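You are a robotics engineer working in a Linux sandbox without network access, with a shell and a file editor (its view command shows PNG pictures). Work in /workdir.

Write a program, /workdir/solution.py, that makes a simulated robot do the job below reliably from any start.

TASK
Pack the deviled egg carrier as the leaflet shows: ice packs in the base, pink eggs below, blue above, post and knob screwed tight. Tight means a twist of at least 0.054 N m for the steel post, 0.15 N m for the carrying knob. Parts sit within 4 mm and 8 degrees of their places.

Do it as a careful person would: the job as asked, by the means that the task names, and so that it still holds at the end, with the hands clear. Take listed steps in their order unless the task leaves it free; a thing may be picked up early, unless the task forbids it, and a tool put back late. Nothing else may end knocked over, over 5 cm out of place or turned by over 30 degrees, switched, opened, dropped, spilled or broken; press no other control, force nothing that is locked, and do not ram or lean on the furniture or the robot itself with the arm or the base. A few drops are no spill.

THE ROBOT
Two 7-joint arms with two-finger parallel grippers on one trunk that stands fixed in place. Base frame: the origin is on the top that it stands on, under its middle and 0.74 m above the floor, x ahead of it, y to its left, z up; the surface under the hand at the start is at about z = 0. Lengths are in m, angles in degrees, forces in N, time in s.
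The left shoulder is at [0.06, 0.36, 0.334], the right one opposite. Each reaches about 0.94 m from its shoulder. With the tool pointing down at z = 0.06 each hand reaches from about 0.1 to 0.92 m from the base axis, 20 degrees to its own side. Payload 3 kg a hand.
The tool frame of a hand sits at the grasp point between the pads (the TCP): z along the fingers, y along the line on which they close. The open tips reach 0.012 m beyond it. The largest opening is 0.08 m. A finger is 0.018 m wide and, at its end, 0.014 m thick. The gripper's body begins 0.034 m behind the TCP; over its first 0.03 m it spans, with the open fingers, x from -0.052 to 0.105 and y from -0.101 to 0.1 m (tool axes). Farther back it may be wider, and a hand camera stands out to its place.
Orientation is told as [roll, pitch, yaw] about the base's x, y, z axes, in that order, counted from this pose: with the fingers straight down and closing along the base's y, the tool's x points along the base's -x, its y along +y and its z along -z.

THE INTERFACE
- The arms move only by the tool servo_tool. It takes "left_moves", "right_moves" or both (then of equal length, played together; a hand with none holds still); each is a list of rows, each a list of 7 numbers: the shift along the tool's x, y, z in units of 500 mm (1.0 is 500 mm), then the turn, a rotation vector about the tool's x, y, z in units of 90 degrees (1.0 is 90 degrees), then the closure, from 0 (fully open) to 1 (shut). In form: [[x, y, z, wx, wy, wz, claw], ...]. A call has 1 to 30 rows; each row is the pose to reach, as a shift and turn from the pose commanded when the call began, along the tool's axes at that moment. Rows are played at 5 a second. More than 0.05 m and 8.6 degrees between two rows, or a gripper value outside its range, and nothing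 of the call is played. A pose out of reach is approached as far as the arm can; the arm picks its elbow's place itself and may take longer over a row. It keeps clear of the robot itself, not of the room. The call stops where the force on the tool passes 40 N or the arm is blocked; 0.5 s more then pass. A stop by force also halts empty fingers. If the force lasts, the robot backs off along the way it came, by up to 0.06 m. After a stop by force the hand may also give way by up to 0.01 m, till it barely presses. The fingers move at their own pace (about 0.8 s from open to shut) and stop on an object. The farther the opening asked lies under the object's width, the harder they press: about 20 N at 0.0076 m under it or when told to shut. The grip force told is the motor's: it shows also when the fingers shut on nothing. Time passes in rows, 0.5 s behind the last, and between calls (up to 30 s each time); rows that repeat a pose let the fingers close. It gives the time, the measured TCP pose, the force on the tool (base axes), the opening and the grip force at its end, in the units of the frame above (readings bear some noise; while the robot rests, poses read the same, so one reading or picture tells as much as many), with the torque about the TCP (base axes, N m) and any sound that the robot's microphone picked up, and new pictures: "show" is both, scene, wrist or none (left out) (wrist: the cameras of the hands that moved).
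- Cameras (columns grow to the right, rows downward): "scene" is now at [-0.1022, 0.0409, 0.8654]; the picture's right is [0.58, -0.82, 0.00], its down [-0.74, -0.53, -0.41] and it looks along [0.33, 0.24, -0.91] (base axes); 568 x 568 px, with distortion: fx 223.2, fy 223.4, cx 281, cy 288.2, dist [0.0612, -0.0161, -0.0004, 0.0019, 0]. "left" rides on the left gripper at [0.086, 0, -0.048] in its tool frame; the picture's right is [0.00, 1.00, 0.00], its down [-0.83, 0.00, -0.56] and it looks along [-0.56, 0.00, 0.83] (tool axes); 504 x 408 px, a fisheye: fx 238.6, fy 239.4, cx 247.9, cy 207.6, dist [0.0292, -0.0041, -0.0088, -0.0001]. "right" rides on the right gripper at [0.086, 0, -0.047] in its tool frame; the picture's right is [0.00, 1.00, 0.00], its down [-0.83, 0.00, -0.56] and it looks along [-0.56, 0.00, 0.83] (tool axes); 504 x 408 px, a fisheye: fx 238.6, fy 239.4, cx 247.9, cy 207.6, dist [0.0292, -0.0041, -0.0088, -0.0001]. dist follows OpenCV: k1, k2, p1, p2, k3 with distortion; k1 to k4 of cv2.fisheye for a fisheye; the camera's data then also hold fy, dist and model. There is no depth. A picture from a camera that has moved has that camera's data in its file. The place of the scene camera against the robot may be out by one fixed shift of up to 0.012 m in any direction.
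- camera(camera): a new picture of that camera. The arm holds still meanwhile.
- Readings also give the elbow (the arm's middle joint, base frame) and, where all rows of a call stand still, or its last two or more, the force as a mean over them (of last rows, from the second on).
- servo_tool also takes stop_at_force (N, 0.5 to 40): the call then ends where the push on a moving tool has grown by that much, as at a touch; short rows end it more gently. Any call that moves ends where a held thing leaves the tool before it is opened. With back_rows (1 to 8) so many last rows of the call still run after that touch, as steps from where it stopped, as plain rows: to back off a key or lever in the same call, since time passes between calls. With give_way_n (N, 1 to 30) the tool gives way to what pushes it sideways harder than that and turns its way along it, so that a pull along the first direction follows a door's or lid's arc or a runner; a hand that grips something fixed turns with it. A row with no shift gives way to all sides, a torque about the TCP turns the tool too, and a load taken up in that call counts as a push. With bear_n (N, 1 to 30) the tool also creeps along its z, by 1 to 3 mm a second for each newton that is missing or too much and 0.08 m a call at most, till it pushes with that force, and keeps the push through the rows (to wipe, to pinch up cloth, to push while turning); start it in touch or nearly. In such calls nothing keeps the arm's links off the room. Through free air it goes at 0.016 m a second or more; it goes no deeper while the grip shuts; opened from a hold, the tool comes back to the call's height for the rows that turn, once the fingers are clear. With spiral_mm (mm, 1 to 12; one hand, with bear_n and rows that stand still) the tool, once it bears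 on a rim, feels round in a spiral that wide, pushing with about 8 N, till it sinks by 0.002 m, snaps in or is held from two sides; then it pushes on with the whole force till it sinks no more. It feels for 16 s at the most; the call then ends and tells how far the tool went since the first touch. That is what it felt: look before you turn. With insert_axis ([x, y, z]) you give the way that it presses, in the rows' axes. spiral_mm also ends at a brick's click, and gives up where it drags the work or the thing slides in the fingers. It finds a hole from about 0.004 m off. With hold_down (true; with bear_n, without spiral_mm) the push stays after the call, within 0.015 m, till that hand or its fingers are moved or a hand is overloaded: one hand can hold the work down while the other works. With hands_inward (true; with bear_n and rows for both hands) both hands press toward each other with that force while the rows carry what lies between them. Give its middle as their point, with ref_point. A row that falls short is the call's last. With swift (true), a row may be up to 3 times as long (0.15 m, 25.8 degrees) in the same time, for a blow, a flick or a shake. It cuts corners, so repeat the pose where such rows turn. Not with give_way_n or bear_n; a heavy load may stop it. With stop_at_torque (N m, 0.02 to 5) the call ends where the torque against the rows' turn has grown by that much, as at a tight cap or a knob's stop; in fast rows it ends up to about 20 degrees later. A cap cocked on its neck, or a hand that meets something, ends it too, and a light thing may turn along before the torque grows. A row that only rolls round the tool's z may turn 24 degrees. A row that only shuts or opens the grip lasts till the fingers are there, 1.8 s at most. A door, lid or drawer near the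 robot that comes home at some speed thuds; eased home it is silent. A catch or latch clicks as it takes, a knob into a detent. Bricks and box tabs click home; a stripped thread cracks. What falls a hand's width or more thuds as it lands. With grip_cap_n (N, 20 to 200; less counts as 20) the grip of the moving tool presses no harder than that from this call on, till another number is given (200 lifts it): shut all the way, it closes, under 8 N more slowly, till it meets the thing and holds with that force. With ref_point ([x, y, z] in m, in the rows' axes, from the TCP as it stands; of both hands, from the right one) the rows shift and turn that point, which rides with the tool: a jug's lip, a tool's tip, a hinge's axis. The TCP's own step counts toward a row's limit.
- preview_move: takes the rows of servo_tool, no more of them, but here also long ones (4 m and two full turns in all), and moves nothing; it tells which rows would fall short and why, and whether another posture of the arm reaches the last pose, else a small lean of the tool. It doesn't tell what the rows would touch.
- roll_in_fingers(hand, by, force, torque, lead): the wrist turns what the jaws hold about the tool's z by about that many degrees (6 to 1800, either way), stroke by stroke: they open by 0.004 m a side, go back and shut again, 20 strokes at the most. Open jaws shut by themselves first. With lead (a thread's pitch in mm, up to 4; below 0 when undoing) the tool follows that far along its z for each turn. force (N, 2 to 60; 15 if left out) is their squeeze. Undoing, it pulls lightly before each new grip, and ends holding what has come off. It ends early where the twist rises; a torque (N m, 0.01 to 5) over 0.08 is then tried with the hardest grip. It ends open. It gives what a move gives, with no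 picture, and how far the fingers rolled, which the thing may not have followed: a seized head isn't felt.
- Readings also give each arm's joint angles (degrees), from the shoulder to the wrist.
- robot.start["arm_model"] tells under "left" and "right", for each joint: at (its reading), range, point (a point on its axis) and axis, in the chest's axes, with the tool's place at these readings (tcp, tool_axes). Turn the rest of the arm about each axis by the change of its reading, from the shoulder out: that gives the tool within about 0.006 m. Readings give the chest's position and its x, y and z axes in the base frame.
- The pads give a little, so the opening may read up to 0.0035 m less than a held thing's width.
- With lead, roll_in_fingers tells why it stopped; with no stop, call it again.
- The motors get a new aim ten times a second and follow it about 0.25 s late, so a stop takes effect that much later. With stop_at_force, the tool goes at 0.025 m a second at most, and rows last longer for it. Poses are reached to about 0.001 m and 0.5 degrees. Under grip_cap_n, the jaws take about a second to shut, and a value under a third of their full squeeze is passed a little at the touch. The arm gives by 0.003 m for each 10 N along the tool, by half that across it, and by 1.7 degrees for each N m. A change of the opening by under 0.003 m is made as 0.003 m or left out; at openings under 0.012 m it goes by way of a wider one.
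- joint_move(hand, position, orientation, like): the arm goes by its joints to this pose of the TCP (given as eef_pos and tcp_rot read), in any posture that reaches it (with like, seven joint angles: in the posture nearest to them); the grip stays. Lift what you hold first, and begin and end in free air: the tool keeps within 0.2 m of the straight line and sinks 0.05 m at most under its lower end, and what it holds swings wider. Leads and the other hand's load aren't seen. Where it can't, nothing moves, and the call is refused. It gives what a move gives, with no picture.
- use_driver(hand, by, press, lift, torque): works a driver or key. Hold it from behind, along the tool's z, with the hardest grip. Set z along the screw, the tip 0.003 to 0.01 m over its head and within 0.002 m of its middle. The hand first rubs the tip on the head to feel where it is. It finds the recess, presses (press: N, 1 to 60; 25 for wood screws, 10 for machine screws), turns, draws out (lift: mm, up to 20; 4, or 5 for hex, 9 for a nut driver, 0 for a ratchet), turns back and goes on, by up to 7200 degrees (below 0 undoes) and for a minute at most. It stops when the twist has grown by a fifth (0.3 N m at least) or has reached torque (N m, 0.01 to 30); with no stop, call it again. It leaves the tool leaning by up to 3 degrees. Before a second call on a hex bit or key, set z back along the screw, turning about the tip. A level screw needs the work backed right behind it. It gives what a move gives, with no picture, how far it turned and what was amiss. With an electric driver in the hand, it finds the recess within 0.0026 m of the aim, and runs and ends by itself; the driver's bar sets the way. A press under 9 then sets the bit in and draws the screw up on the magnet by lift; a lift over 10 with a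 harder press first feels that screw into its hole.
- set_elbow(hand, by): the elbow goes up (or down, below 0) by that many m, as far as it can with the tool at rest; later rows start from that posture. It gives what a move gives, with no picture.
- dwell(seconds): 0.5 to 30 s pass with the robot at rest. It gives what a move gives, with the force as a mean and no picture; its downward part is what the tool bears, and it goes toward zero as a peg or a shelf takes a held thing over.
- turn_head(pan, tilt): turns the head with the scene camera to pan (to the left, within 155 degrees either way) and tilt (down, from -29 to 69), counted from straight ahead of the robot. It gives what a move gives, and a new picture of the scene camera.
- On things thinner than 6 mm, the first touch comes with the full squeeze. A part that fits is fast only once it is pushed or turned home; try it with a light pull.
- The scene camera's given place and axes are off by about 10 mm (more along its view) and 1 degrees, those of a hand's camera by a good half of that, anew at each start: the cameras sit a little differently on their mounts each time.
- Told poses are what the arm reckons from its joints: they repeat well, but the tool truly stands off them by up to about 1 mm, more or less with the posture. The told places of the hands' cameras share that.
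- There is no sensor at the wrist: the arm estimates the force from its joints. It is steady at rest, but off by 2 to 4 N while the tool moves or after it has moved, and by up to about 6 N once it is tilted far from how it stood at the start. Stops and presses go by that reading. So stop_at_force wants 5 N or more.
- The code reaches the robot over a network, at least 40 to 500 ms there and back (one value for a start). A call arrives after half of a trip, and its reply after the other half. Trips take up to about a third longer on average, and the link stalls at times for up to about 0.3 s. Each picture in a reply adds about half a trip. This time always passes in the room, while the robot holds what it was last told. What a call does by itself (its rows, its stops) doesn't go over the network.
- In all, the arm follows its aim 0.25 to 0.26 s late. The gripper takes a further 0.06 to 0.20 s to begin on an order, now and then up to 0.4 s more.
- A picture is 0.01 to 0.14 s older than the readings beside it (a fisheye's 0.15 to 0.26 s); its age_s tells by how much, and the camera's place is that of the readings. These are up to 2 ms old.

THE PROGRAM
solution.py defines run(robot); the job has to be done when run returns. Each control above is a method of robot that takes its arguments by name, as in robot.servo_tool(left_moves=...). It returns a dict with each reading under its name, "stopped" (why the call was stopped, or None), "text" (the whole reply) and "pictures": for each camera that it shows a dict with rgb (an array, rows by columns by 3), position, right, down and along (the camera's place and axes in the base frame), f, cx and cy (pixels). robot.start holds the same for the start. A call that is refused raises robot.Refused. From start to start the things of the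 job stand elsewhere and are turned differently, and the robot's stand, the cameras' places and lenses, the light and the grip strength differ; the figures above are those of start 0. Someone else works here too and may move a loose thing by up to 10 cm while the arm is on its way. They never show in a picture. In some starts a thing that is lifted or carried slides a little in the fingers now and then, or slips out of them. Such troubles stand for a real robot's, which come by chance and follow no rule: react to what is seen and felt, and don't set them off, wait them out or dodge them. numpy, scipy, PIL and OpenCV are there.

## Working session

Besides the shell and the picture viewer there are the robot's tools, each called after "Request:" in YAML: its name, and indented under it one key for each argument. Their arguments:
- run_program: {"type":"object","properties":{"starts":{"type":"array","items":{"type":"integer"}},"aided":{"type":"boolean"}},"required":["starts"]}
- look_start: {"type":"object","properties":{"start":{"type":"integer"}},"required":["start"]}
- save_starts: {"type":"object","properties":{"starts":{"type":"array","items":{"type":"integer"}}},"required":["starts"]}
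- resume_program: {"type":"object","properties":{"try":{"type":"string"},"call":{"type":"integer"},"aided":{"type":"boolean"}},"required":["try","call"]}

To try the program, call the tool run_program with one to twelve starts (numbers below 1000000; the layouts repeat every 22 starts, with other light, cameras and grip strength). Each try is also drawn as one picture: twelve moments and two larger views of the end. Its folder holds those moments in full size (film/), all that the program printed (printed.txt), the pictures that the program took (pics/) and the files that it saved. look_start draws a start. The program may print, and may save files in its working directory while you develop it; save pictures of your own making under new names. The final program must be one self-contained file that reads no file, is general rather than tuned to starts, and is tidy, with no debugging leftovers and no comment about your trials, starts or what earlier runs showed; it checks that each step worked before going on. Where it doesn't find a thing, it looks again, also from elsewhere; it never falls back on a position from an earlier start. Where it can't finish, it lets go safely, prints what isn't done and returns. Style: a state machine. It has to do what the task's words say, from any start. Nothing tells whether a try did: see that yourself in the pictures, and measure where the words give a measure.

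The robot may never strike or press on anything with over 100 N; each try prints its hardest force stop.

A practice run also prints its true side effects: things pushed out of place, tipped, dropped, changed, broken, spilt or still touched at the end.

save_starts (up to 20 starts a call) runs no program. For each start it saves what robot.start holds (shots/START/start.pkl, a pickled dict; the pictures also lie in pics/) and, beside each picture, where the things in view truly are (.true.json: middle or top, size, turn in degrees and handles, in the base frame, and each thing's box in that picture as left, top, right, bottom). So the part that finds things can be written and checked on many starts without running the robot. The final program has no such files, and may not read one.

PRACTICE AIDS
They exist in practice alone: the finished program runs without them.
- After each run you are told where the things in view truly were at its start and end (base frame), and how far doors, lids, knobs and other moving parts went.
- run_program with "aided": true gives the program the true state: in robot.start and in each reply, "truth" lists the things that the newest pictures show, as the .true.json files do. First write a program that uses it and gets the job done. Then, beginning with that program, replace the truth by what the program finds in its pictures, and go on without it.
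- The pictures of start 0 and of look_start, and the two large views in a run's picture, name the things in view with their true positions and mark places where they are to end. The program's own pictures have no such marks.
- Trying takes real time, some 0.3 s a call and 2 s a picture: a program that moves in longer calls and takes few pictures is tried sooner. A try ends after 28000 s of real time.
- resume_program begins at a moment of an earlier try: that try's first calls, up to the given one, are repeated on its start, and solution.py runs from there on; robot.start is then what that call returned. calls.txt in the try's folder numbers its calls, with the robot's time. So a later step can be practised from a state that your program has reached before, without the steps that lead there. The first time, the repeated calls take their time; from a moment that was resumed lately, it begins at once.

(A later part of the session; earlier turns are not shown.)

```bash
cd /workdir && cat src/h_plan.py
```

```text
# ---------------------------------------------------------------------------------------------------------------------
# Planning: which hand takes a thing how, and by way of which spot
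# ---------------------------------------------------------------------------------------------------------------------

HOVER = .075
FINGER_TIP = .012
AWKWARD = 4.5
SMALL_PARTS = (PACK, TRAY, PINK, BLUE, KNOB)


@dataclass(frozen=True, eq=False)
class Grip:
    tool: np.ndarray  # the tool's pose in the thing's frame
    width: float
    cost: float


@dataclass(frozen=True, eq=False)
class Handling:
    grips: list
    play: float            # how much wider than the thing the fingers open to take it
    release: float         # how much wider they open to let it go
    rise: float = .04      # the straight lift that takes it clear


def grips(height, yaws, leans, width, along=0., cost=0.):
    return [Grip(pose(along, 0, height, yaw) @ DOWN @ pose(pitch=lean), width, cost + (lean / 40) ** 2 + (lean < 0) / 2)
            for yaw in yaws for lean in leans]


def egg_grips(yaw):
    width = np.hypot(.0537 * np.sin(np.radians(yaw)), .041 * np.cos(np.radians(yaw)))
    cost = (abs(wrapped(yaw, 90)) / 20) ** 1.5 + .7 * abs(np.sin(np.radians(yaw)))
    return [grip for height, extra in ((.02, 0), (.023, .6))
            for grip in grips(height, [yaw], (0, 15, 30, 45, 55, -15), width, cost=cost + extra)]


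def pack_grips(along, roll):
    """Grips beside the middle, where a finger clears the base's boss. A rolled hand keeps off a leaflet's stand."""
    rolled = pose(z=.017, roll=roll) @ pose(z=-.017)
    return [Grip(rolled @ grip.tool, grip.width, grip.cost + (roll / 12) ** 2)
            for grip in grips(.022, (0, 180), (0, 15, -15), .0293, along)]


def fallen_grips(fall):
    """Grips on a toppled part that lean to either side, so that the hand has room to turn it."""
    return [Grip(fall.ground @ pose(pitch=lean) @ pose(yaw=half) @ DOWN @ pose(z=-back), fall.width,
                 (lean / 40) ** 2 + 150 * back)
            for lean, half, back in itertools.product(range(-55, 56, 10), (0, 180), (0, .003, .006))]


ALL_ROUND = range(0, 360, 15)
# The hubs of trays and cover are eight-sided: held by two flats, they cannot creep round in the fingers.
CORNERS = np.arange(0, 360, 45)
FLATS = CORNERS + 22.5
EGG_HANDLING = Handling([grip for yaw in ALL_ROUND for grip in egg_grips(yaw)], .013, .007)
HANDLING = {
    BASE: Handling(grips(.025, (80, 90, 100, 260, 270, 280), (0, 10, 20, -10), .024), .012, .011, .045),
    PACK: Handling([grip for along in (-.026, .026) for roll in (0, 10, -10, 14, -14) for grip in pack_grips(along, roll)],
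                   .012, .005),
    TRAY: Handling(grips(.04, FLATS, (0, 12, 24, -12), .02) + grips(.04, CORNERS, (0, 12, 24), .0215, cost=2), .02, .012),
    PINK: EGG_HANDLING,
    BLUE: EGG_HANDLING,
    POST: Handling(grips(.099, ALL_ROUND, (0, 15, 30, 45, -15), .0113), .022, .018, .05),
    COVER: Handling(grips(.1065, FLATS, (0,), .0313) + grips(.1085, FLATS, (12, -12), .0313, cost=1)
                    + grips(.1065, CORNERS, (0,), .0338, cost=4), .02, .016),
    KNOB: Handling(grips(.025, ALL_ROUND, (0, 12, 24, 38, 52, -12), .0367), .018, .014),
}
ON_PACK = PACK.tiers[0][2] + FINGER_TIP
DRAGS = [(pose(yaw=yaw) @ (length, 0, 0, 0))[:3] for length in (.006, .015, .03, .045) for yaw in ALL_ROUND[::2]]


def handling_of(thing):
    handling, fall = HANDLING[thing.kind], fall_of(thing.kind, thing.frame)
    return replace(handling, grips=fallen_grips(fall)) if fall else handling


def fingertips_on(pack):
    """Shut fingers on the upper face of an ice pack, best side by side along it."""
    _, half_width, height, _ = PACK.tiers[0]
    side = 90 * round(np.degrees(np.arctan2(*pack.frame[2, 1:3])) / 90)
    face = pose(z=height / 2, roll=-side) @ pose(z=half_width if side % 180 else height / 2)
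    return Handling([replace(grip, tool=face @ grip.tool) for yaw in ALL_ROUND[::2]
                     for grip in grips(FINGER_TIP, [yaw], (0, 20, 35), 0., cost=np.cos(np.radians(yaw)) ** 2)], 0., 0.)


@dataclass(frozen=True, eq=False)
class Goal:
    frames: list           # poses, all as good, at which a thing may be let go
    rise: float = .04      # from how far above it is lowered
    inside: tuple = ()     # things into which the fingers reach
    square: tuple = ()     # the tool's axes that have to be square to the thing's upright


@dataclass(frozen=True, eq=False)
class Landing:
    """A tool pose at a thing, with the postures before and after: drawn back empty, and raised with the load."""
    tool: np.ndarray
    hover: np.ndarray
    raised: np.ndarray
    cost: float


@dataclass(frozen=True, eq=False)
class Plan:
    hand: str
    thing: Thing
    grip: Grip
    goal: Goal
    take: Landing
    put: Landing
    cost: float


def load_balls(kind, in_tool):
    """Small balls spread through a held thing, in the tool's frame."""
    points = []
    for half_x, half_y, top, corner in kind.tiers:
        steps = [np.linspace(-half, half, 2 * int(half / .03) + 3) for half in (half_x - .003, half_y - .003)]
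        grid = np.array(list(itertools.product(*steps, np.linspace(.004, top - .003, int(top / .04) + 2))))
        points.append(grid[plan_distance(grid, np.array([0, 0, 0, half_x, half_y, corner]))[0] < 0])
    points = carried(in_tool, np.vstack(points))
    return np.column_stack([points, np.full(len(points), .0035)])


def like_turns(kind):
    """Turns that leave a kind of thing as it was."""
    return [SAME, HALF_TURN] if kind.turns else [pose(yaw=yaw) for yaw in ALL_ROUND[::2]]


def carrier_box(frame, grown=0.):
    """The room that the carrier takes while it is packed."""
    return box(frame, .079 + grown, .071 + grown, .105, .004 + grown)


def rim_of(base):
    """The walls and the boss of the base, between which the fingers can reach for an ice pack."""
    half_x, half_y, top, _ = BASE.tiers[0]
    walls = [box(base.frame @ pose(yaw=yaw) @ pose(out - .0015), .0015, wide, top)
             for yaw, (out, wide) in zip(range(0, 360, 90), [(half_x, half_y), (half_y, half_x)] * 2)]
    return walls + [box(base.frame, .008, .008, top, .008)]


def unease(hand, places):
    """How far places on the table lie outside the ring in which an arm works well with the tool upright."""
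    reach = np.linalg.norm(np.asarray(places)[..., :2] - SHOULDER[hand][:2], axis=-1)
    return (.36 - reach).clip(0) + (reach - .68).clip(0)


def handier(frame):
    """The hand that works best at a place."""
    return min(HANDS, key=lambda hand: unease(hand, frame[:3, 3]))


def landings(space, tool, rise, estimate):
    """A few unlike ways for the arm to land at a tool pose."""
    found, options = [], space.free_postures(tool)
    least = strain(postures(space.hand, tool)).min()
    for _ in range(8):
        if not len(options) or len(found) > 2:
            break
        joints, unlike = options[0], 10
        ends = [nearest_posture(space.hand, end, joints, 45) for end in (tool @ pose(z=-HOVER), shifted(tool, (0, 0, rise)))]
        if all(end is not None for end in ends):
            gap = space.arm_gap(link_frames(space.hand, [joints, *ends])).min()
            if gap > 0:
                found.append(Landing(tool, *ends, estimate + strain([joints, *ends]).max() - least + max(0., 1 - gap / .02)))
                unlike = 60
        options = options[np.abs(options - joints).max(1) > unlike]
    return found


@dataclass(eq=False)
class Take:
    """One way to take a thing up. The arm's postures are only worked out once they are wanted."""
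    space: Space
    grip: Grip
    tool: np.ndarray
    rise: float
    estimate: float

    @cached_property
    def landings(self):
        return landings(self.space, self.tool, self.rise, self.estimate)


def easiest(takes):
    """The way to take a thing that costs least once the arm's postures are worked out, and that cost."""
    best = None, np.inf
    for take in takes:
        if take.estimate < best[1] - .2:
            best = min([best] + [(take, landing.cost) for landing in take.landings], key=lambda each: each[1])
    return best


class Planner:
    def __init__(self, table, parked):
        self.table, self.parked = table, parked
        self.shunned = []  # hands and tool poses at which something went wrong

    def space(self, hand, without=(), extra=(), **options):
        return Space(hand, self.table.walls, [*self.table.boxes(without), *extra], self.parked[OTHER[hand]], **options)

    def loaded_space(self, hand, thing, in_tool, opening):
        return self.space(hand, self.riders(thing), opening=opening, load=load_balls(thing.kind, in_tool),
                          load_up=in_tool[:3, 2])

    def riders(self, thing):
        return self.table.stack if thing in self.table.stack else [thing]

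    def estimates(self, space, tools, openings, rise):
        """For tool poses, a lower bound of the cost of landing there: infinite where hand or reach forbid it."""
        tracks = np.stack([tools @ pose(z=-back) for back in (0, .02, .045, HOVER)]
                          + [shifted(tools, (0, 0, rise * share)) for share in (.4, 1)], 1)
        shapes = np.array([hand_shape(opening) for opening in openings])[:, None]
        costs = np.full(len(tools), np.inf)
        for i in np.flatnonzero(space.tool_gap(tracks[:, :1], shapes)[:, 0] > 0):
            options = postures(space.hand, tools[i])
            if len(options) and (gap := space.tool_gap(tracks[i], shapes[i]).min()) > 0:
                setbacks = sum(hand == space.hand and apart(tool, tools[i]) < .02 and turn_between(tool, tools[i]) < 25
                               for hand, tool in self.shunned)
                to_trunk = ball_gap(placed_balls(tracks[i], shapes[i]), TRUNK_BALLS).min()
                costs[i] = (strain(options).min() + 2 * max(0., 1 - gap / .007) ** 2
                            + 20 * max(0., 1 - to_trunk / .03) ** 2 + 2 * setbacks ** 2)
        return costs

    def takes(self, thing, extra=(), without=(), handling=None):
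        """The ways to take a thing up, the likeliest first."""
        handling, found = handling or handling_of(thing), []
        tools = np.array([thing.frame @ grip.tool for grip in handling.grips])
        openings = [grip.width + handling.play for grip in handling.grips]
        if thing.kind is PACK:
            extra, without = [*extra, *rim_of(self.table.base)], [*without, self.table.base]
        for hand in HANDS:
            space = self.space(hand, [*self.riders(thing), *without], extra)
            costs = self.estimates(space, tools, openings, handling.rise)
            found += [Take(space, grip, tool, handling.rise, cost + grip.cost)
                      for cost, grip, tool in zip(costs, handling.grips, tools) if cost < np.inf]
        return sorted(found, key=lambda take: take.estimate)

    def direct(self, thing, goal, takes, joints=None, limit=np.inf):
        """The cheapest plan to bring a thing to a goal in one grip. Given the arms' joints, the routes are checked.

        The search works out a take, then a tool pose at the goal, then the routes, always where the cost is least.
        """
        spaces = {hand: self.space(hand, [*self.riders(thing), *goal.inside]) for hand in HANDS}
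        order, routes = itertools.count(), 0
        queue = [(take.estimate, next(order), take) for take in takes
                 if all(abs(take.grip.tool[2, axis]) < .01 for axis in goal.square)]
        while queue and queue[0][0] < limit and routes < 6 and next(order) < 2500:
            item = heapq.heappop(queue)[2]
            if isinstance(item, Plan):
                if joints is None or self.has_routes(item, joints[item.hand]):
                    return item
                routes += 1
            elif isinstance(item, Take):
                tools = np.array(goal.frames) @ item.grip.tool
                openings = [item.grip.width + HANDLING[thing.kind].release] * len(tools)
                costs = self.estimates(spaces[item.space.hand], tools, openings, goal.rise) if item.landings else ()
                for cost, tool in sorted(zip(costs, tools), key=lambda each: each[0])[:4]:
                    heapq.heappush(queue, (item.landings[0].cost + cost, next(order), (item, tool, cost)))
            else:
                take, tool, cost = item
                for up, down in itertools.product(take.landings, landings(spaces[take.space.hand], tool, goal.rise, cost)):
                    change = np.abs(up.raised - down.raised)
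                    if change[:6].max() < 130:
                        plan = Plan(take.space.hand, thing, take.grip, goal, up, down, up.cost + down.cost + change.max() / 300)
                        heapq.heappush(queue, (plan.cost, next(order), plan))
        return None

    def has_routes(self, plan, joints):
        empty = self.space(plan.hand, opening=plan.grip.width + HANDLING[plan.thing.kind].play)
        loaded = self.loaded_space(plan.hand, plan.thing, np.linalg.inv(plan.grip.tool), plan.grip.width)
        return bool(loaded.route(plan.take.raised, plan.put.raised) and empty.route(joints, plan.take.hover))

    def free_spots(self, thing, hands, kept_free):
        """Poses on the bare table where a thing has room, within easy reach of some hands; the best first."""
        boxes = np.array(ROBOT_FEET + self.table.boxes([thing]) + list(kept_free))
        places = table_grid(np.arange(.1, self.table.walls[0] - .12, .015), np.arange(-.3, self.table.walls[1] - .08, .015))
        places, spots = places.reshape(-1, 3), []
        for yaw in (0, 45, 90, 135) if thing.kind.turns else (0,):
            underside = load_balls(thing.kind, pose(yaw=yaw))
            underside = underside[underside[:, 2] == underside[:, 2].min()]
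            gaps = box_gap(np.pad(places, ((0, 0), (0, 1)))[:, None] + underside, boxes)
            costs = 15 * sum(unease(hand, places) for hand in hands) - 25 * gaps + np.linalg.norm(places - thing.frame[:3, 3], axis=1)
            costs[gaps < .01] = np.inf
            for _ in range(6):
                best = np.argmin(costs)
                if costs[best] < np.inf:
                    spots.append((costs[best], pose(*places[best], yaw)))
                    costs[np.linalg.norm(places - places[best], axis=1) < .05] = np.inf
        return [frame for _, frame in sorted(spots, key=lambda spot: spot[0])]

    def by_way_of_spot(self, thing, goal, takes, joints, kept_free, limit=np.inf):
        """The plan that sets a thing down on a spot from which it gets to its goal well, or None."""
        take = easiest(takes)[0]
        if not take or thing.kind in (BASE, POST):
            return None
        hands = {take.space.hand, handier(goal.frames[0])}
        best, lying, found = None, thing.frame, 0
        for spot in self.free_spots(thing, hands, kept_free)[:16]:
            first = self.direct(thing, Goal([spot @ turn for turn in like_turns(thing.kind)]), takes, joints, limit - 1)
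            if first:
                thing.frame = spot
                second = self.direct(thing, goal, self.takes(thing), limit=limit - first.cost)
                thing.frame = lying
                if second:
                    best, limit, found = first, first.cost + second.cost, found + 1
            if found > 1:
                break
        return best

    def setting_aside(self, thing, place, joints, kept_free=()):
        """The plan that takes a thing to a spot from which it can later be brought to the carrier's place, or None."""
        above = Goal([shifted(place, (0, 0, .11))])
        return self.by_way_of_spot(thing, above, self.takes(thing), joints, [carrier_box(place, .05), *kept_free])

    def unblocking(self, thing, joints, limit):
        """The plan that sets aside a small part which keeps the hands from taking a thing more cheaply, or None."""
        small = [other for other in self.table.loose if other.kind in SMALL_PARTS and other is not thing]
        take, cost = easiest(self.takes(thing, without=small))
        if cost >= limit:
            return None
        lane = box(level(take.tool @ pose(z=-.1)), .17, .13, .1)
        opening = take.grip.width + HANDLING[thing.kind].play
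        for blocker in small:
            space = self.space(take.space.hand, [thing] + [other for other in small if other is not blocker])
            estimate = self.estimates(space, take.tool[None], [opening], take.rise)[0]
            if estimate == np.inf or not landings(space, take.tool, take.rise, estimate):
                plan = self.setting_aside(blocker, self.table.base.frame, joints, [lane])
                if plan:
                    return plan
        return None

    def turning_up(self, thing, places, joints=None):
        """The plan that lets a toppled part go at one of some places so that it falls upright or less toppled."""
        kind, lying = thing.kind, thing.frame
        turns = like_turns(kind) if kind is PACK or tilt_of(lying) < 20 else [SAME]
        for left, turn in itertools.product(fall_of(kind, lying).lefts, turns[::len(turns) // 6 or 1]):
            thing.frame = lying @ turn
            goal = Goal(np.array(places) @ fall_of(kind, thing.frame).rest(left))
            if plan := self.direct(thing, goal, self.takes(thing), joints):
                return plan
        return None

    def righting(self, thing, joints):
        """The next move that gets a toppled part up: at once, by way of a better place, or once it has room. Or None."""
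        spots = self.free_spots(thing, [handier(thing.frame)], [carrier_box(self.table.base.frame, .03)])[:12]
        places = [spot @ turn for spot in spots for turn in like_turns(thing.kind)[::1 if thing.kind.turns else 3]]
        if plan := places and self.turning_up(thing, places, joints):
            return plan
        lying, takes, found = thing.frame, self.takes(thing), []
        for place in places if takes else ():
            frame = place @ fall_of(thing.kind, lying).rest()
            if len(found) < 3 and (first := self.direct(thing, Goal([frame]), takes, joints)):
                thing.frame = frame
                if second := self.turning_up(thing, places[:8]):
                    found.append((first.cost + second.cost, first))
                thing.frame = lying
        if found:
            return min(found, key=lambda each: each[0])[1]
        slid = self.dragging(thing, self.roomier(thing), joints) if thing.kind is PACK else None
        return slid or self.unblocking(thing, joints, np.inf)

    def roomier(self, pack):
        """Poses to which an ice pack can slide, and at which the fingers get round it; the best first."""
        lying, found, base = pack.frame, [], self.table.base
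        shape, boxes = load_balls(PACK, SAME), np.array(ROBOT_FEET + rim_of(base) + self.table.boxes([pack, base]))
        for by in DRAGS:
            gaps = box_gap(placed_balls(between(lying, shifted(lying, by), (0, .3, .6, 1)), shape), boxes)
            if gaps.min() > min(gaps[0], .004) - .0005:
                pack.frame = shifted(lying, by)
                found.append((easiest(self.takes(pack))[1] + 30 * np.linalg.norm(by), pack.frame))
        pack.frame = lying
        return [frame for cost, frame in sorted(found, key=lambda each: each[0])[:4] if cost < np.inf]

    def dragging(self, pack, places, joints):
        """The plan that slides an ice pack under the fingertips to the first of some poses that it can, or None."""
        tips = self.takes(pack, handling=fingertips_on(pack))
        inside = self.table.stack[:1] if apart(pack.frame, self.table.base.frame) < .07 else ()
        return first_of(self.direct(pack, Goal([place], inside=inside), tips, joints) for place in places)

    def upright_over(self, thing, height, opening):
        """The hand and the landing that set the tool upright at some height in a packed part, with room to turn it."""
        yaws = FLATS if thing.kind is TRAY else ALL_ROUND
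        tools, found = np.array([thing.frame @ pose(z=height, yaw=yaw) @ DOWN for yaw in yaws]), []
        for hand in HANDS:
            space = self.space(hand, [thing, self.table.base])
            for tool, cost in zip(tools, self.estimates(space, tools, [opening] * len(tools), HOVER)):
                for landing in landings(space, tool, HOVER, cost) if cost < np.inf else ():
                    off_middle = abs(landing.hover[6] - (JOINT_LOW[6] + JOINT_HIGH[6]) / 2)
                    found.append((landing.cost + off_middle / 60 + 30 * unease(hand, tool[:3, 3]), hand, landing))
        if not found:
            raise Trouble(f'no hand gets at the {thing.kind.name} from above')
        return min(found, key=lambda each: each[0])[1:]

    def toward(self, things, goal, joints):
        """The next move that brings one of some like things to a goal or nearer to it, or None."""
        takes = {thing: self.takes(thing) for thing in things}
        at_hand = sorted((thing for thing in things if takes[thing]), key=lambda thing: takes[thing][0].estimate)
        best, kept_free = None, [carrier_box(self.table.base.frame, .03)]
        for thing in at_hand:
            best = self.direct(thing, goal, takes[thing], joints, best.cost - .5 if best else np.inf) or best
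        for thing in at_hand if not best or best.cost > AWKWARD else ():
            first = self.by_way_of_spot(thing, goal, takes[thing], joints, kept_free, best.cost if best else np.inf)
            if first:
                best = first
                break
        for thing in things if not best or best.take.cost > AWKWARD else ():
            first = self.unblocking(thing, joints, best.take.cost - 1.5 if best else np.inf)
            if first:
                return first
        return best
```

```bash
cd /workdir && cat src/d_parts.py src/i_steps.py
```

```text
# ---------------------------------------------------------------------------------------------------------------------
# The things on the table. Each has its origin in the middle of its underside, with x along its length.
# ---------------------------------------------------------------------------------------------------------------------

def slab(half_x, half_y, corner, *heights):
    """The corner points of a rounded rectangle, at each of some heights."""
    turns = np.radians([quarter + part for quarter in range(0, 360, 90) for part in np.linspace(.1, 89.9, 7)])
    ring = np.column_stack([np.cos(turns), np.sin(turns)])
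    ring = ring * corner + np.sign(ring) * (half_x - corner, half_y - corner)
    return np.vstack([np.column_stack([ring, np.full(len(ring), height)]) for height in heights])


def drum(radius, *heights):
    return slab(radius, radius, radius, *heights)


@dataclass(frozen=True, eq=False)
class Kind:
    name: str
    tiers: tuple     # what it fills, as boxes: half length, half width, top, corner radius
    outlines: tuple  # how it looks, as convex pieces: points, look, roughness
    mark: tuple      # how it shows from above: height, half length, half width, corner radius, band width, look
    turns: int = 2   # how often it is the same in a full turn; 0 if it is round


def egg_kind(colour, look):
    white = [drum(share, height) * (.027, .0205, 1) for share, height in ((.45, 0), (.75, .006), (.97, .013), (1, .017))]
    yolk = [drum(1, .018, .022) * (.0145, .0125, 1), drum(.008, .029)]
    return Kind(f'{colour} egg', ((.027, .0205, .018, .02), (.014, .013, .031, .013)),
                ((np.vstack(white), look, 0), (np.vstack(yolk), 'yolk wood', .0015)),
                (.021, .024, .024, .024, .011, colour))


BASE = Kind('base', ((.075, .067, .034, .005),),
            ((np.vstack([slab(.0737, .0659, .0055, 0), slab(.0747, .0666, .0055, .034)]), 'cool', 0),),
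            (.017, .075, .067, .005, .03, 'teal blue'))
PACK = Kind('ice pack', ((.057, .015, .02, .004),),
            ((np.vstack([slab(.0528, .0108, .001, 0), slab(.0566, .0146, .0047, .004, .0185),
                         slab(.0551, .0131, .003, .02)]), 'navy blue', 0),), (.012, .057, .016, .004, .02, 'navy'))
TRAY = Kind('tray', ((.071, .063, .009, .005), (.011, .011, .042, .011)),
            ((slab(.0706, .0626, .0047, 0, .004), 'white', 0), (drum(.0065, .0425), 'dark', 0)),
            (.003, .071, .063, .005, .03, 'white'))
PINK, BLUE = egg_kind('pink', 'pink'), egg_kind('blue', 'blue teal')
POST = Kind('post', ((.006, .006, .123, .006),), ((drum(.006, .008, .109), 'dark', 0),), (), 0)
COVER = Kind('cover', ((.079, .071, .093, .004), (.017, .017, .107, .017)),
             ((drum(.0168, .0925, .1075), 'teal blue', 0), (slab(.0777, .0698, .0046, 0, .092), 'white', .0008)),
             (.1, .018, .018, .018, .02, 'teal'))
KNOB = Kind('knob', ((.019, .019, .033, .019),),
            ((np.vstack([drum(.0183, .019, .03), drum(.0163, .033)]), 'teal blue', .0008),),
            (.025, .02, .02, .02, .02, 'teal'), 0)
BLOCK = Kind('block', ((.025, .025, .034, .001),), ((slab(.025, .025, .001, .034), 'pale', 0),),
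             (.034, .025, .025, .001, .017, 'pale'), 4)
BOARD = Kind('board', ((.135, .075, .01, .012),), ((slab(.135, .075, .012, .01), 'pale', .001),),
             (.01, .135, .075, .012, .03, 'pale'))
EGGS = (PINK, BLUE)


@dataclass(frozen=True, eq=False)
class Fall:
    """A way in which a dropped part comes to lie, and how it is got up again."""
    kind: Kind
    outlines: tuple   # how it looks then
    hold: np.ndarray  # the pose in it at which it is gripped
    lie: np.ndarray   # how that pose is turned against the table
    lefts: tuple      # pitches of the hold, the best first, from which it falls upright or less toppled when let go
    width: float      # its width in the grip

    @property
    def ground(self):
        """The pose in the part that is level, at its hold, while it lies so."""
        return self.hold @ self.lie.T

    def rest(self, pitch=None):
        """The part's pose as it touches the table with its hold over the origin."""
        turn = self.lie if pitch is None else pose(pitch=pitch)
        frame = pose(yaw=yaw_of(self.hold)) @ turn @ np.linalg.inv(self.hold)
        points = np.vstack([piece[0] for piece in self.kind.outlines + self.outlines])
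        return shifted(frame, (0, 0, -carried(frame, points)[:, 2].min()))


WHOLE_KNOB = KNOB.outlines + ((drum(.0115, 0, .019), 'teal blue', 0),)
FALLS = [Fall(KNOB, WHOLE_KNOB, pose(z=.025), pose(pitch=65), (0,), .0367),
         Fall(KNOB, WHOLE_KNOB, pose(z=.025), pose(pitch=90), (0, 10), .0367),
         Fall(KNOB, WHOLE_KNOB, pose(z=.025), pose(pitch=180), (95, 110), .0367),
         Fall(PACK, PACK.outlines, pose(-.035, z=.01), pose(roll=90), (60, 70), .0195),
         Fall(PACK, PACK.outlines, pose(-.035, z=.01), pose(roll=-90), (60, 70), .0195),
         Fall(PACK, PACK.outlines, pose(-.035, z=.01), pose(pitch=180), (60, 70, 77), .0293),
         *[Fall(egg, egg.outlines[:1], pose(z=.016, yaw=90), pose(pitch=141), (56, 66), .0537) for egg in EGGS]]
# Lines that are patterned on one face of a part and plain on the other, with the way that this face looks along z.
SIGNS = {PACK: (np.linspace((-.046, 0, .02), (.046, 0, .02), 47), 1),
         KNOB: (np.linspace((-.008, 0, 0), (.008, 0, 0), 11), -1)}


def toppled(frame):
    return frame[2, 2] < np.cos(np.radians(44))


def fall_of(kind, frame):
    """The way of lying that is most like a toppled part's pose; None if it is not toppled."""
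    falls = [fall for fall in FALLS if fall.kind is kind and toppled(frame)]
    return max(falls, key=lambda fall: fall.rest()[2, :3] @ frame[2, :3], default=None)


def boxes_of(kind, frame):
    """The boxes that a thing fills, grown by as much as its tilt needs."""
    lean = np.sin(np.radians(tilt_of(frame))) if frame[2, 2] > 0 else 1.
    return [box(shifted(frame, frame[:3, 2] * top / 2), half_x + lean * top / 2, half_y + lean * top / 2,
                frame[2, 3] + top * frame[2, 2].clip(0) + lean * half_y, corner)
            for half_x, half_y, top, corner in kind.tiers]


# ---------------------------------------------------------------------------------------------------------------------
# The leaflet's steps, and where on the table to do them
# ---------------------------------------------------------------------------------------------------------------------

@dataclass(frozen=True, eq=False)
class Step:
    name: str
    kind: Kind
    guide: int          # the part of the stack, counted from the base, on which its seats are given
    seats: tuple        # the poses on that part at which it may be at home
    drop: np.ndarray    # its pose, from the seat, when it is let go
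    rise: float         # from how far above that it is lowered
    slack: float        # how far short of that it may stop and still be let go
    square: tuple = ()  # the tool's axes that have to be square to its upright


def egg_steps(kind, tray):
    return [Step(kind.name, kind, tray, (pose(x, y, .003),), pose(z=.003), .045, .004)
            for x, y in itertools.product((.039, -.039), (.036, -.036))]


LOWER_TRAY, UPPER_TRAY, LID = 3, 9, 14
PACK_STEP = Step('ice pack', PACK, 0, (pose(0, .034, .006), pose(0, -.034, .006, 180)),
                 pose(0, .0018, .0039, roll=15), .05, .007, (1,))
STEPS = [PACK_STEP, PACK_STEP,
         Step('lower tray', TRAY, 0, (pose(z=.028),), SAME, .045, .009),
         *egg_steps(PINK, LOWER_TRAY),
         Step('post', POST, LOWER_TRAY, (pose(z=-.008),), pose(z=.004), .062, .005),
         Step('upper tray', TRAY, 0, (pose(z=.07),), pose(z=.002), .09, .064),
         *egg_steps(BLUE, UPPER_TRAY),
         Step('cover', COVER, 0, (pose(z=.024),), SAME, .135, .013),
         Step('knob', KNOB, LID, (pose(z=.107),), pose(z=.008), .035, .005, (0, 1))]


TOLERANCE = .004
# How far a part may be from its seat: sideways, in height, turned and tilted. Ice packs are pressed home later,
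# and the upper tray is turned square later.
LEEWAY = {PACK: (.012, .016, 10, 30), TRAY: (TOLERANCE, TOLERANCE, 180, 4), COVER: (TOLERANCE, TOLERANCE, 8, 4),
          PINK: (TOLERANCE, TOLERANCE, 8, 8), BLUE: (TOLERANCE, TOLERANCE, 8, 8)}


def next_step(table):
    return STEPS[len(table.stack) - 1] if 0 < len(table.stack) <= len(STEPS) else None


def free_seats(step, table):
    seats = [table.stack[step.guide].frame @ seat for seat in step.seats]
    return [seat for seat in seats if not any(thing.kind is PACK is step.kind and apart(thing.frame, seat) < .02 for thing in table.stack)]


def nearest_seat(thing, step, table):
    return min(free_seats(step, table), key=lambda seat: apart(seat, thing.frame))


def astray(thing, table):
    """Whether a loose thing lies on the carrier or on another part."""
    return apart(thing.frame, table.base.frame) < .07 or thing.frame[2, 3] > table.level_at(thing.frame) + .008


def sits(thing, step, table, strict):
    """Whether a thing lies on its seat; if strict, with a quarter of the leeway to spare."""
    off = np.linalg.inv(nearest_seat(thing, step, table)) @ thing.frame
    errors = np.hypot(*off[:2, 3]), abs(off[2, 3]), abs(wrapped(yaw_of(off), 180)), tilt_of(off)
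    leeway = np.multiply(LEEWAY.get(thing.kind, 0), .75 if strict else 1)
    return not toppled(off) and bool(np.all(errors < leeway))


def goal_of(step, table):
    frames = [seat @ step.drop @ turn for seat in free_seats(step, table) for turn in like_turns(step.kind)]
    return Goal(frames, step.rise, table.stack[:1] if step.kind is PACK else (), step.square)


def room_at(frames, boxes):
    """How far the carrier would stand from any of some boxes, at each of some poses."""
    points = carried(frames, table_grid(np.linspace(-.079, .079, 9), np.linspace(-.071, .071, 9)).reshape(-1, 3))
    return plan_distance(points[:, :, None], np.array(boxes))[0].min((1, 2))


def work_places(table):
    """Poses at which the arms can pack the carrier with the tool upright, once small things are cleared; best first."""
    base = table.base.frame
    places = table_grid(np.arange(.15, table.walls[0] - .25, .01), np.arange(-.2, table.walls[1] - .2, .01)).reshape(-1, 3)
    places = np.vstack([base[:3, 3], places[np.linalg.norm(places - base[:3, 3], axis=1) < .25]])
    frames = np.tile(pose(yaw=90 * round(yaw_of(base) / 90)), (len(places), 1, 1))
    frames[0], frames[1:, :3, 3] = base, places[1:]
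    uneasy = np.array([unease(hand, places) for hand in HANDS])
    costs = np.linalg.norm(places - places[0], axis=1) + 40 * uneasy.min(0)
    costs[1:] += 1
    near = [each for each in table.clutter if np.hypot(*(each[:2] - base[:2, 3])) < .4]
    room = room_at(frames, ROBOT_FEET + table.stands + near)
    costs[room < np.where(np.arange(len(room)), .035, .025)] = np.inf
    for thing in table.loose:
        room = room_at(frames, boxes_of(thing.kind, thing.frame))
        room[0] += .02 * (room[0] > -.008)
        if thing.kind in SMALL_PARTS:
            costs += (room < .006) * (3. if thing.kind is TRAY else .7) + 10 * (.025 - room).clip(0, .019)
        else:
            costs[room < (.004 if thing.kind is BOARD else .05)] = np.inf
        far = np.array([[np.linalg.norm((thing.frame[:3, 3] - SHOULDER[hand])[:2]) > .74] for hand in HANDS])
        costs += .5 * np.maximum(far, (uneasy / .06).clip(0, 1)).min(0)
    return [frames[i] for i in np.argsort(costs)[:30] if costs[i] < np.inf]


def making_room(planner, joints):
    """The next move that gets the base to a good place to work at, or None if there is nothing to gain.

    Things that lie on that place, or that the packed carrier would shut in, are set aside first.
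    """
    table = planner.table
    for place in work_places(table)[::6]:
        room, moved = [carrier_box(place)], apart(place, table.base.frame) > 0
        for thing in [thing for thing in table.loose if thing.kind in SMALL_PARTS]:
            gap = room_at(place[None], boxes_of(thing.kind, thing.frame))[0]
            in_the_way = moved and gap < .006
            if in_the_way or (gap < .06 and easiest(planner.takes(thing, room))[1] > 3):
                plan = planner.setting_aside(thing, place, joints)
                if plan:
                    return plan
                if in_the_way:
                    break
        else:
            if not moved:
                return None
            plan = planner.direct(table.base, Goal([place, place @ HALF_TURN], .045), planner.takes(table.base), joints)
            if plan:
                return plan
    return None


def moves_for(step, goal, planner, joints):
    """Plans that get a step on, or None for each kind that does not; the most wanted first."""
    table = planner.table
    yield from (planner.righting(thing, joints) for thing in table.lying(step.kind) if toppled(thing.frame))
    things = [thing for thing in table.lying(step.kind) if not toppled(thing.frame)]
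    strays = [thing for thing in things if astray(thing, table)]
    for pack in strays if step.kind is PACK else ():
        way = (nearest_seat(pack, step, table) - pack.frame)[:3, 3] * (1, 1, 0)
        slid = Thing(PACK, shifted(pack.frame, way))
        if np.linalg.norm(way) < .03 and sits(slid, step, table, strict=True):
            yield planner.dragging(pack, [slid.frame], joints)
    if strays:
        yield planner.toward(strays, goal, joints)
    if step.kind is PACK:
        yield from (planner.dragging(pack, planner.roomier(pack), joints) for pack in strays)
    if len(table.stack) == LOWER_TRAY:
        yield making_room(planner, joints)
    yield planner.toward([thing for thing in things if thing not in strays], goal, joints)
    if step.kind is PACK:
        yield from (planner.dragging(pack, planner.roomier(pack), joints) for pack in things if pack not in strays)
        yield making_room(planner, joints)


def next_move(planner, joints):
    """The next move of the job, and the step that it completes, if any."""
    step = next_step(planner.table)
    goal = goal_of(step, planner.table)
    plan = first_of(moves_for(step, goal, planner, joints))
    return plan, step if plan and plan.goal is goal else None
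```

```bash
cd /workdir && cat src/e_find.py
```

```text
# ---------------------------------------------------------------------------------------------------------------------
# Finding things in pictures
# ---------------------------------------------------------------------------------------------------------------------

CELL = .003
EDGE_WEIGHT = .5
BARE = .55
PLAIN = .04
STAND_WIDTH = .42
STAND_SLOPE = 1.4
CLUTTER_HEIGHT = .08
SPREAD = .55

# How far a pose may be off: metres along the thing's x, y, z and radians about them.
FLAT = np.array([.02, .02, .0005, 1e-4, 1e-4, .5])
FREE = np.array([.02, .02, .01, .3, .3, .5])
# An egg lies flat, or leans to either side on an edge.
EGG_LEANS = [pose(z=.016, roll=roll) @ pose(z=-.016) for roll in (0, 30, -30)]


def outline(view, points, count=64):
    """Points spread round the outline of a convex piece as a view sees it, and the outward direction in the picture."""
    ways = points - view.place
    axes = np.linalg.svd(ways.mean(0)[None])[2]
    seen = ways @ axes.T
    flat = seen[:, 1:] / np.abs(seen[:, :1]).clip(1e-3)
    ring = cv2.convexHull(np.float32(flat * 1000), returnPoints=False)[:, 0]
    corners = points[np.append(ring, ring[0])]
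    unit = (corners - view.place) / np.linalg.norm(corners - view.place, axis=1, keepdims=True)
    run = np.append(0, np.cumsum(np.linalg.norm(np.diff(unit, axis=0), axis=1))) * view.focal[0]
    stops = np.linspace(0, run[-1], int(np.clip(run[-1] / 3, 10, count)), endpoint=False)
    behind, here, ahead = (np.column_stack([np.interp(stops + by, run[:-1], column, period=run[-1])
                                            for column in corners[:-1].T]) for by in (-1, 0, 1))
    along = view.project(ahead) - view.project(behind)
    outward = along[:, ::-1] * (1, -1) / np.linalg.norm(along, axis=1, keepdims=True).clip(1e-9)
    return here, outward * np.sign((outward * (view.project(here) - view.project(points.mean(0)))).sum())


def edges(view, image, points, outward, reach):
    """Across each outline point, the offset in pixels at which a look ends (NaN if nowhere), and if it is in view."""
    offsets = np.arange(-reach - 3, reach + 3.1, .5)
    pixels = view.project(points)[:, None] + offsets[:, None] * outward[:, None]
    values, seen = view.sample(image, None, pixels)
    seen = seen[:, np.abs(offsets) < 3.1].all(1)
    drop = np.minimum(values[:, :-12], values[:, 3:-9]) - np.maximum(values[:, 9:-3], values[:, 12:])
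    slope = values[:, 5:-7] - values[:, 7:-5]
    best = np.argmax((drop.clip(None, .8) + .5 * slope.clip(0, 1)) * np.exp(-.5 * (offsets[6:-6] / reach) ** 2), axis=1)
    rows = np.arange(len(points))
    colours = view.sample(view.rgb, None, pixels)[0].astype(float)
    change = np.linalg.norm(colours[:, 2:] - colours[:, :-2], axis=-1)
    window = best[:, None] + np.arange(1, 10)
    weights = change[rows[:, None], window] ** 3 + 1e-9
    found = (offsets[window + 1] * weights).sum(1) / weights.sum(1)
    return np.where(seen & (drop[rows, best] > .3), found, np.nan), seen


def nudged(frame, by):
    step = np.eye(4)
    step[:3, :3], step[:3, 3] = cv2.Rodrigues(by[3:])[0], by[:3]
    return frame @ step


def marks_of(pieces, frame, views, reach, hidden=None):
    """The edges that lie near a thing's outlines, view by view; and how many outline points are in view.

    Pieces of the same look show no edge where they overlap.
    """
    marks, in_view = [], 0
    for view, (corners, look, roughness) in itertools.product(views, pieces):
        points, outward = outline(view, carried(frame, corners))
        offsets, seen = edges(view, view.likeness(look), points, outward, reach)
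        if hidden is not None:
            seen &= ~hidden(view, points)
        for other in [piece[0] for piece in pieces if piece[1] == look and piece[0] is not corners]:
            hull = cv2.convexHull(np.float32(view.project(carried(frame, other))))
            seen &= [cv2.pointPolygonTest(hull, pixel, True) < -.5 for pixel in view.project(points).tolist()]
        used = seen & ~np.isnan(offsets)
        in_view += int(seen.sum())
        slack = np.hypot(1, roughness * view.focal[0] / np.linalg.norm(points.mean(0) - view.place))
        aims, outward = ((view.project(points) * outward).sum(1) + offsets) / slack, outward / slack
        marks.append((view, carried(np.linalg.inv(frame), points[used]), outward[used], aims[used]))
    return marks, in_view


def misses(marks, frame):
    """By how many pixels a thing's outlines miss those edges if it has a given pose."""
    return np.concatenate([(view.project(carried(frame, own)) * outward).sum(1) - aims
                           for view, own, outward, aims in marks] + [[]])


def fit(pieces, guess, views, doubt, reaches=(8, 5, 3, 2), hidden=None):
    """Moves a guessed pose till its outlines lie on the edges in the pictures.

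    Gives the pose, the share of the outline in view that agrees with it, and how many outline points were in view.
    """
    by = np.zeros(6)
    for reach in reaches:
        marks, in_view = marks_of(pieces, nudged(guess, by), views, reach, hidden)
        miss = misses(marks, nudged(guess, by))
        slopes = np.column_stack([(misses(marks, nudged(guess, by + step)) - miss) / 1e-5 for step in np.eye(6) * 1e-5])
        step = np.zeros(6)
        for tolerance in np.geomspace(reach, reach / 4, 5):
            weighted = slopes.T / (1 + ((miss + slopes @ step) / tolerance) ** 2) ** 2 / 4
            step = -np.linalg.solve(weighted @ slopes + np.diag(doubt ** -2), weighted @ miss + by / doubt ** 2)
        by = by + step
    frame = nudged(guess, by)
    return frame, float((np.abs(misses(marks, frame)) < 1.2).sum() / max(in_view, 1)), in_view


def shared_details(views):
    """For details that two views show: the numbers of both views, and the sight lines in their cameras' axes."""
    sift = cv2.SIFT_create(nfeatures=1200, contrastThreshold=.012, enable_precise_upscale=True)
    details, pairs = [], []
    for view in views:
        grey = cv2.normalize(view.tint[..., 2].clip(2.5, None), None, 0, 255, cv2.NORM_MINMAX, cv2.CV_8U)
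        points, codes = sift.detectAndCompute(grey, cv2.erode(view.clear, np.ones((7, 7))))
        details.append((view.sight(cv2.KeyPoint_convert(points)), codes, np.array([point.size for point in points])))
    for a, b in itertools.combinations(range(len(views)), 2):
        for best, second in cv2.BFMatcher().knnMatch(details[a][1], details[b][1], k=2):
            if best.distance < .75 * second.distance and details[a][2][best.queryIdx] < 9:
                pairs.append((a, b, *details[a][0][best.queryIdx], *details[b][0][best.trainIdx]))
    return np.array(pairs).reshape(-1, 8)


def calibrate(views, pairs, things=()):
    """Finds how the hand cameras truly sit: so that the sight lines to shared details meet.

    That leaves their height open. It is settled by things that stand on the table, whose places are refined as well.
    """
    cameras = list({view.camera: None for view in views})
    a, b = pairs[:, :2].T.astype(int)

    def unpacked(values):
        fixes, slips = values[:6 * len(cameras)].reshape(-1, 6), values[6 * len(cameras):].reshape(-1, 3)
        for view in views:
            view.camera.fix = fixes[cameras.index(view.camera)]
            view.aim()
        return [level(thing.frame, 0.) @ pose(x, y, 0, 1000 * turn) for thing, (x, y, turn) in zip(things, slips)]

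    def all_misses(values):
        frames = unpacked(values)
        places, axes = np.array([view.place for view in views]), np.array([view.axes for view in views])
        first, second = np.einsum('nij,nj->ni', axes[a], pairs[:, 2:5]), np.einsum('nij,nj->ni', axes[b], pairs[:, 5:])
        span = places[b] - places[a]
        scale = np.sqrt((np.cross(first, span) ** 2 + np.cross(second, span) ** 2).sum(1) + 1e-12)
        return np.concatenate([(np.cross(first, second) * span).sum(1) / scale * views[0].focal[0], values * 10]
                              + [EDGE_WEIGHT * misses(each, frame) for each, frame in zip(marks, frames)])

    values = np.concatenate([camera.fix for camera in cameras] + [np.zeros(3 * len(things))])
    for tolerance in (1, .5, .3) if things else (4, 2, 1, .5, .3):
        marks = [marks_of(thing.kind.outlines[:1], frame, views_of(views, frame, 12), 1.5 + 2 * tolerance)[0]
                 for thing, frame in zip(things, unpacked(values))]
        values = least_squares(all_misses, values, loss='cauchy', f_scale=tolerance, x_scale=.01, ftol=1e-4).x
    for thing, frame in zip(things, unpacked(values)):
        thing.frame = frame


def views_of(views, frame, count=6):
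    """The nearest views that have a place in clear sight."""
    point = frame[None, :3, 3] + (0, 0, .01)
    views = [view for view in views if view.sample(view.clear, point)[1][0]]
    return sorted(views, key=lambda view: np.linalg.norm(view.place - point))[:count]


def from_above(views, look, xs, ys, height):
    """How like a look each cell of a level plane is, as a mean over the views; and whether any view sees it."""
    grid = table_grid(xs, ys, height)
    total, weight = np.zeros((2, len(xs), len(ys)), np.float32)
    for view in views:
        values, seen = view.sample(view.likeness(look), grid)
        if look == 'pale':
            on_wood = seen * view.sample(view.likeness('wood yolk'), grid)[0]
            usual = cv2.blur(values * on_wood, (99, 99)) / (cv2.blur(on_wood, (99, 99)) + 1e-6)
            values = ((values - usual) * on_wood).clip(-.5, 1.2)
        nearness = seen * ((view.place[2] - height) / ((grid - view.place) ** 2).sum(-1)) ** 2
        total += values * nearness
        weight += nearness
    return total / (weight + 1e-9), weight > 0


def candidates(kind, views, xs, ys, count, floor=0.):
    """The likeliest poses of a kind of thing that lies at some height, by how well its mark fits the views from above."""
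    height, half_x, half_y, corner, band, look = kind.mark
    image, seen = from_above(views, look, xs, ys, floor + height)
    span = np.arange(-(size := int((np.hypot(half_x, half_y) + .02) / CELL)), size + 1) * CELL
    yaws = np.arange(0, 360 / kind.turns, 10 if half_x > .03 else 22.5) if kind.turns and corner < half_x else [0.]
    scores = []
    for yaw in yaws:
        rim = plan_distance(table_grid(span, span), np.array(box(pose(yaw=yaw), half_x, half_y, 0, corner)))[0]
        inside, around = (rim < 0) & (rim > -band), (rim > .003) & (rim < .016)
        scores.append(cv2.filter2D(image, -1, inside / inside.sum() - around / around.sum()))
    best, score = np.argmax(scores, 0), np.max(scores, 0) * seen
    found = []
    while len(found) < count and score.max() > .22:
        i, j = np.unravel_index(np.argmax(score), score.shape)
        found.append((pose(xs[i], ys[j], floor, yaws[best[i, j]]), score[i, j]))
        cv2.circle(score, (int(j), int(i)), int(max(1.6 * half_y, .03) / CELL), 0, -1)
    return found


def pin_down(kind, guess, views, doubt):
    """A thing's pose from a rough place, with its turn still open; and how well the pictures agree."""
    views = views_of(views, guess)
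    if not views:
        return guess, 0.
    round_mark = kind.mark[3] == kind.mark[1]
    yaws = [0] if kind.turns != 2 or kind in (PACK, BOARD) else np.arange(0, 180, 22.5) if round_mark else (0, 90)
    best = guess, 0.
    for lean in EGG_LEANS if kind in EGGS else [SAME]:
        if best[1] < .6:
            trials = [fit(kind.outlines, guess @ pose(yaw=yaw) @ lean, views[:4], doubt, (7, 5, 3)) for yaw in yaws]
            best = max([best] + trials, key=lambda trial: trial[1])
    return fit(kind.outlines, best[0], views, doubt, (5, 3, 2, 2))[:2]


def wrong_side_up(kind, frame, views):
    """Whether the pattern that a part has on one face shows better on the opposite face of a pose."""
    def pattern(frame):
        line, side = SIGNS[kind]
        points, ripples = carried(frame, line), []
        for view in views:
            way = view.place - points.mean(0)
            if side * way @ frame[:3, 2] > .3 * np.linalg.norm(way):
                shade = view.sample(view.tint, points)[0][:, 2]
                ripples.append(np.std(shade - cv2.blur(shade[None], (11, 1))[0]))
        return np.median(ripples) if ripples else PLAIN
    return kind in SIGNS and pattern(frame @ pose(z=kind.tiers[0][2], pitch=180)) > pattern(frame)


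def pin_toppled(fall, guess, views):
    """The pose of a part that lies toppled in one way, and how well the pictures agree. It shows one colour only."""
    kind, rest, doubt = fall.kind, fall.rest(), FREE * (1, 1, 1, .3, .3, 1)
    rest = shifted(rest, -rest[:3] @ (0, 0, kind.tiers[0][2] / 2, 1) * (1, 1, 0))
    pieces = [(carried(rest, points), look, roughness) for points, look, roughness in fall.outlines]
    yaws = [0] if kind is PACK or tilt_of(rest) < 1 else range(0, 360, 30)
    trials = [fit(pieces, guess @ pose(yaw=yaw), views[:4], doubt, (7, 5, 3)) for yaw in yaws]
    rough = max(trials, key=lambda trial: trial[1] - wrong_side_up(kind, trial[0] @ rest, views) / 3)[0]
    frame, agreement, _ = fit(pieces, rough, views, doubt, (5, 3, 2, 2))
    middle = carried(frame, np.array([[0, 0, .02]]))
    plain = np.median([view.sample(view.likeness(pieces[0][1]), middle)[0] for view in views]) > .6
    return frame @ rest, agreement * plain


def freedom(kind):
    """The doubt for a thing that may lean. Outlines hardly tell an ice pack's roll, or any tilt of the knob."""
    return FREE * (1, 1, 1, .1 if kind in (PACK, KNOB) else 1, .1 if kind is KNOB else 1, 1)


def pin_dropped(kind, guess, views):
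    """The pose of a part that may lean or, if that fits clearly better, lie toppled; and how well it agrees."""
    near = views_of(views, guess)
    trials = [pin_down(kind, guess, views, freedom(kind))]
    trials += [pin_toppled(fall, guess, near) for fall in FALLS if fall.kind is kind and near]
    return max(trials, key=lambda trial: trial[1] - toppled(trial[0]) / 10 - wrong_side_up(kind, trial[0], near) / 3)


def find(kind, views, xs, ys, count, taken, base=None):
    """Up to count things of a kind that lie on the table outside the boxes that are taken, the surest first.

    The job's things lie together, so a likeness far from the carrier's base counts for less.
    """
    found = []
    for guess, score in candidates(kind, views, xs, ys, count + 8):
        others = np.array(taken + [each for _, frame in found for each in boxes_of(kind, frame)])
        if plan_distance(guess[:3, 3], others)[0].min() > .004:
            frame, agreement = pin_down(kind, guess, views, FREE if kind in EGGS else FLAT)
            agreement -= max(apart(frame, base.frame) - SPREAD, 0) if base else 0
            if agreement > .45 and apart(frame, guess) < .015:
                found.append((agreement + score / 3, frame))
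    return [frame for _, frame in sorted(found, key=lambda each: -each[0])[:count]]


def find_stands(views, walls):
    """The leaflets' sloping stands along the back wall, as wedges."""
    xs, ys = np.arange(walls[0] - .25, walls[0] - .06, CELL), np.arange(-.9, walls[1] - .01, CELL)
    wood = from_above(views, 'wood', xs, ys, 0.)[0]
    covered = np.percentile(wood[xs > walls[0] - .185], 85, axis=0) < BARE
    covered = np.concatenate([[0], cv2.medianBlur(np.uint8(covered)[None], 9)[0], [0]])
    stands = []
    for first, last in np.flatnonzero(np.diff(covered)).reshape(-1, 2):
        if (last - first) * CELL > STAND_WIDTH / 2:
            bare = wood[xs < walls[0] - .13, max(first, last - int(STAND_WIDTH / CELL)):last] > BARE
            feet = xs[np.argmax(np.cumsum(bare - .3, 0), 0)]
            depth = walls[0] - (np.median(feet[feet > xs[0]]) if (feet > xs[0]).any() else xs[0])
            stands.append(box(pose(walls[0] - depth / 2, ys[last - 3] - STAND_WIDTH / 2), depth / 2,
                              STAND_WIDTH / 2 + .008, STAND_SLOPE * depth / 2, slope=STAND_SLOPE))
    return stands


def find_clutter(views, walls, known):
    """Tiles that cover whatever else stands on the table or is not seen. By the back wall, that may be a stand."""
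    xs, ys = np.arange(.09, walls[0] - .04, .01), np.arange(-.7, walls[1] - .03, .01)
    from_known = plan_distance(table_grid(xs, ys)[:, :, None], np.array(known))[0].min(-1)
    filled = (from_above(views, 'wood', xs, ys, 0.)[0] < BARE) & (from_known > .015)
    filled = cv2.morphologyEx(np.uint8(filled), cv2.MORPH_OPEN, np.ones((3, 3)))
    tiles = filled[:len(xs) // 3 * 3, :len(ys) // 3 * 3].reshape(len(xs) // 3, 3, -1, 3).sum((1, 3))
    tops = (STAND_SLOPE * (xs[:, None] - walls[0] + .23) * (from_known > .1)).clip(CLUTTER_HEIGHT)
    return [box(pose(xs[i], ys[j]), .022, .022, tops[i, j], .01) for i, j in np.argwhere(tiles > 1) * 3 + 1]
```

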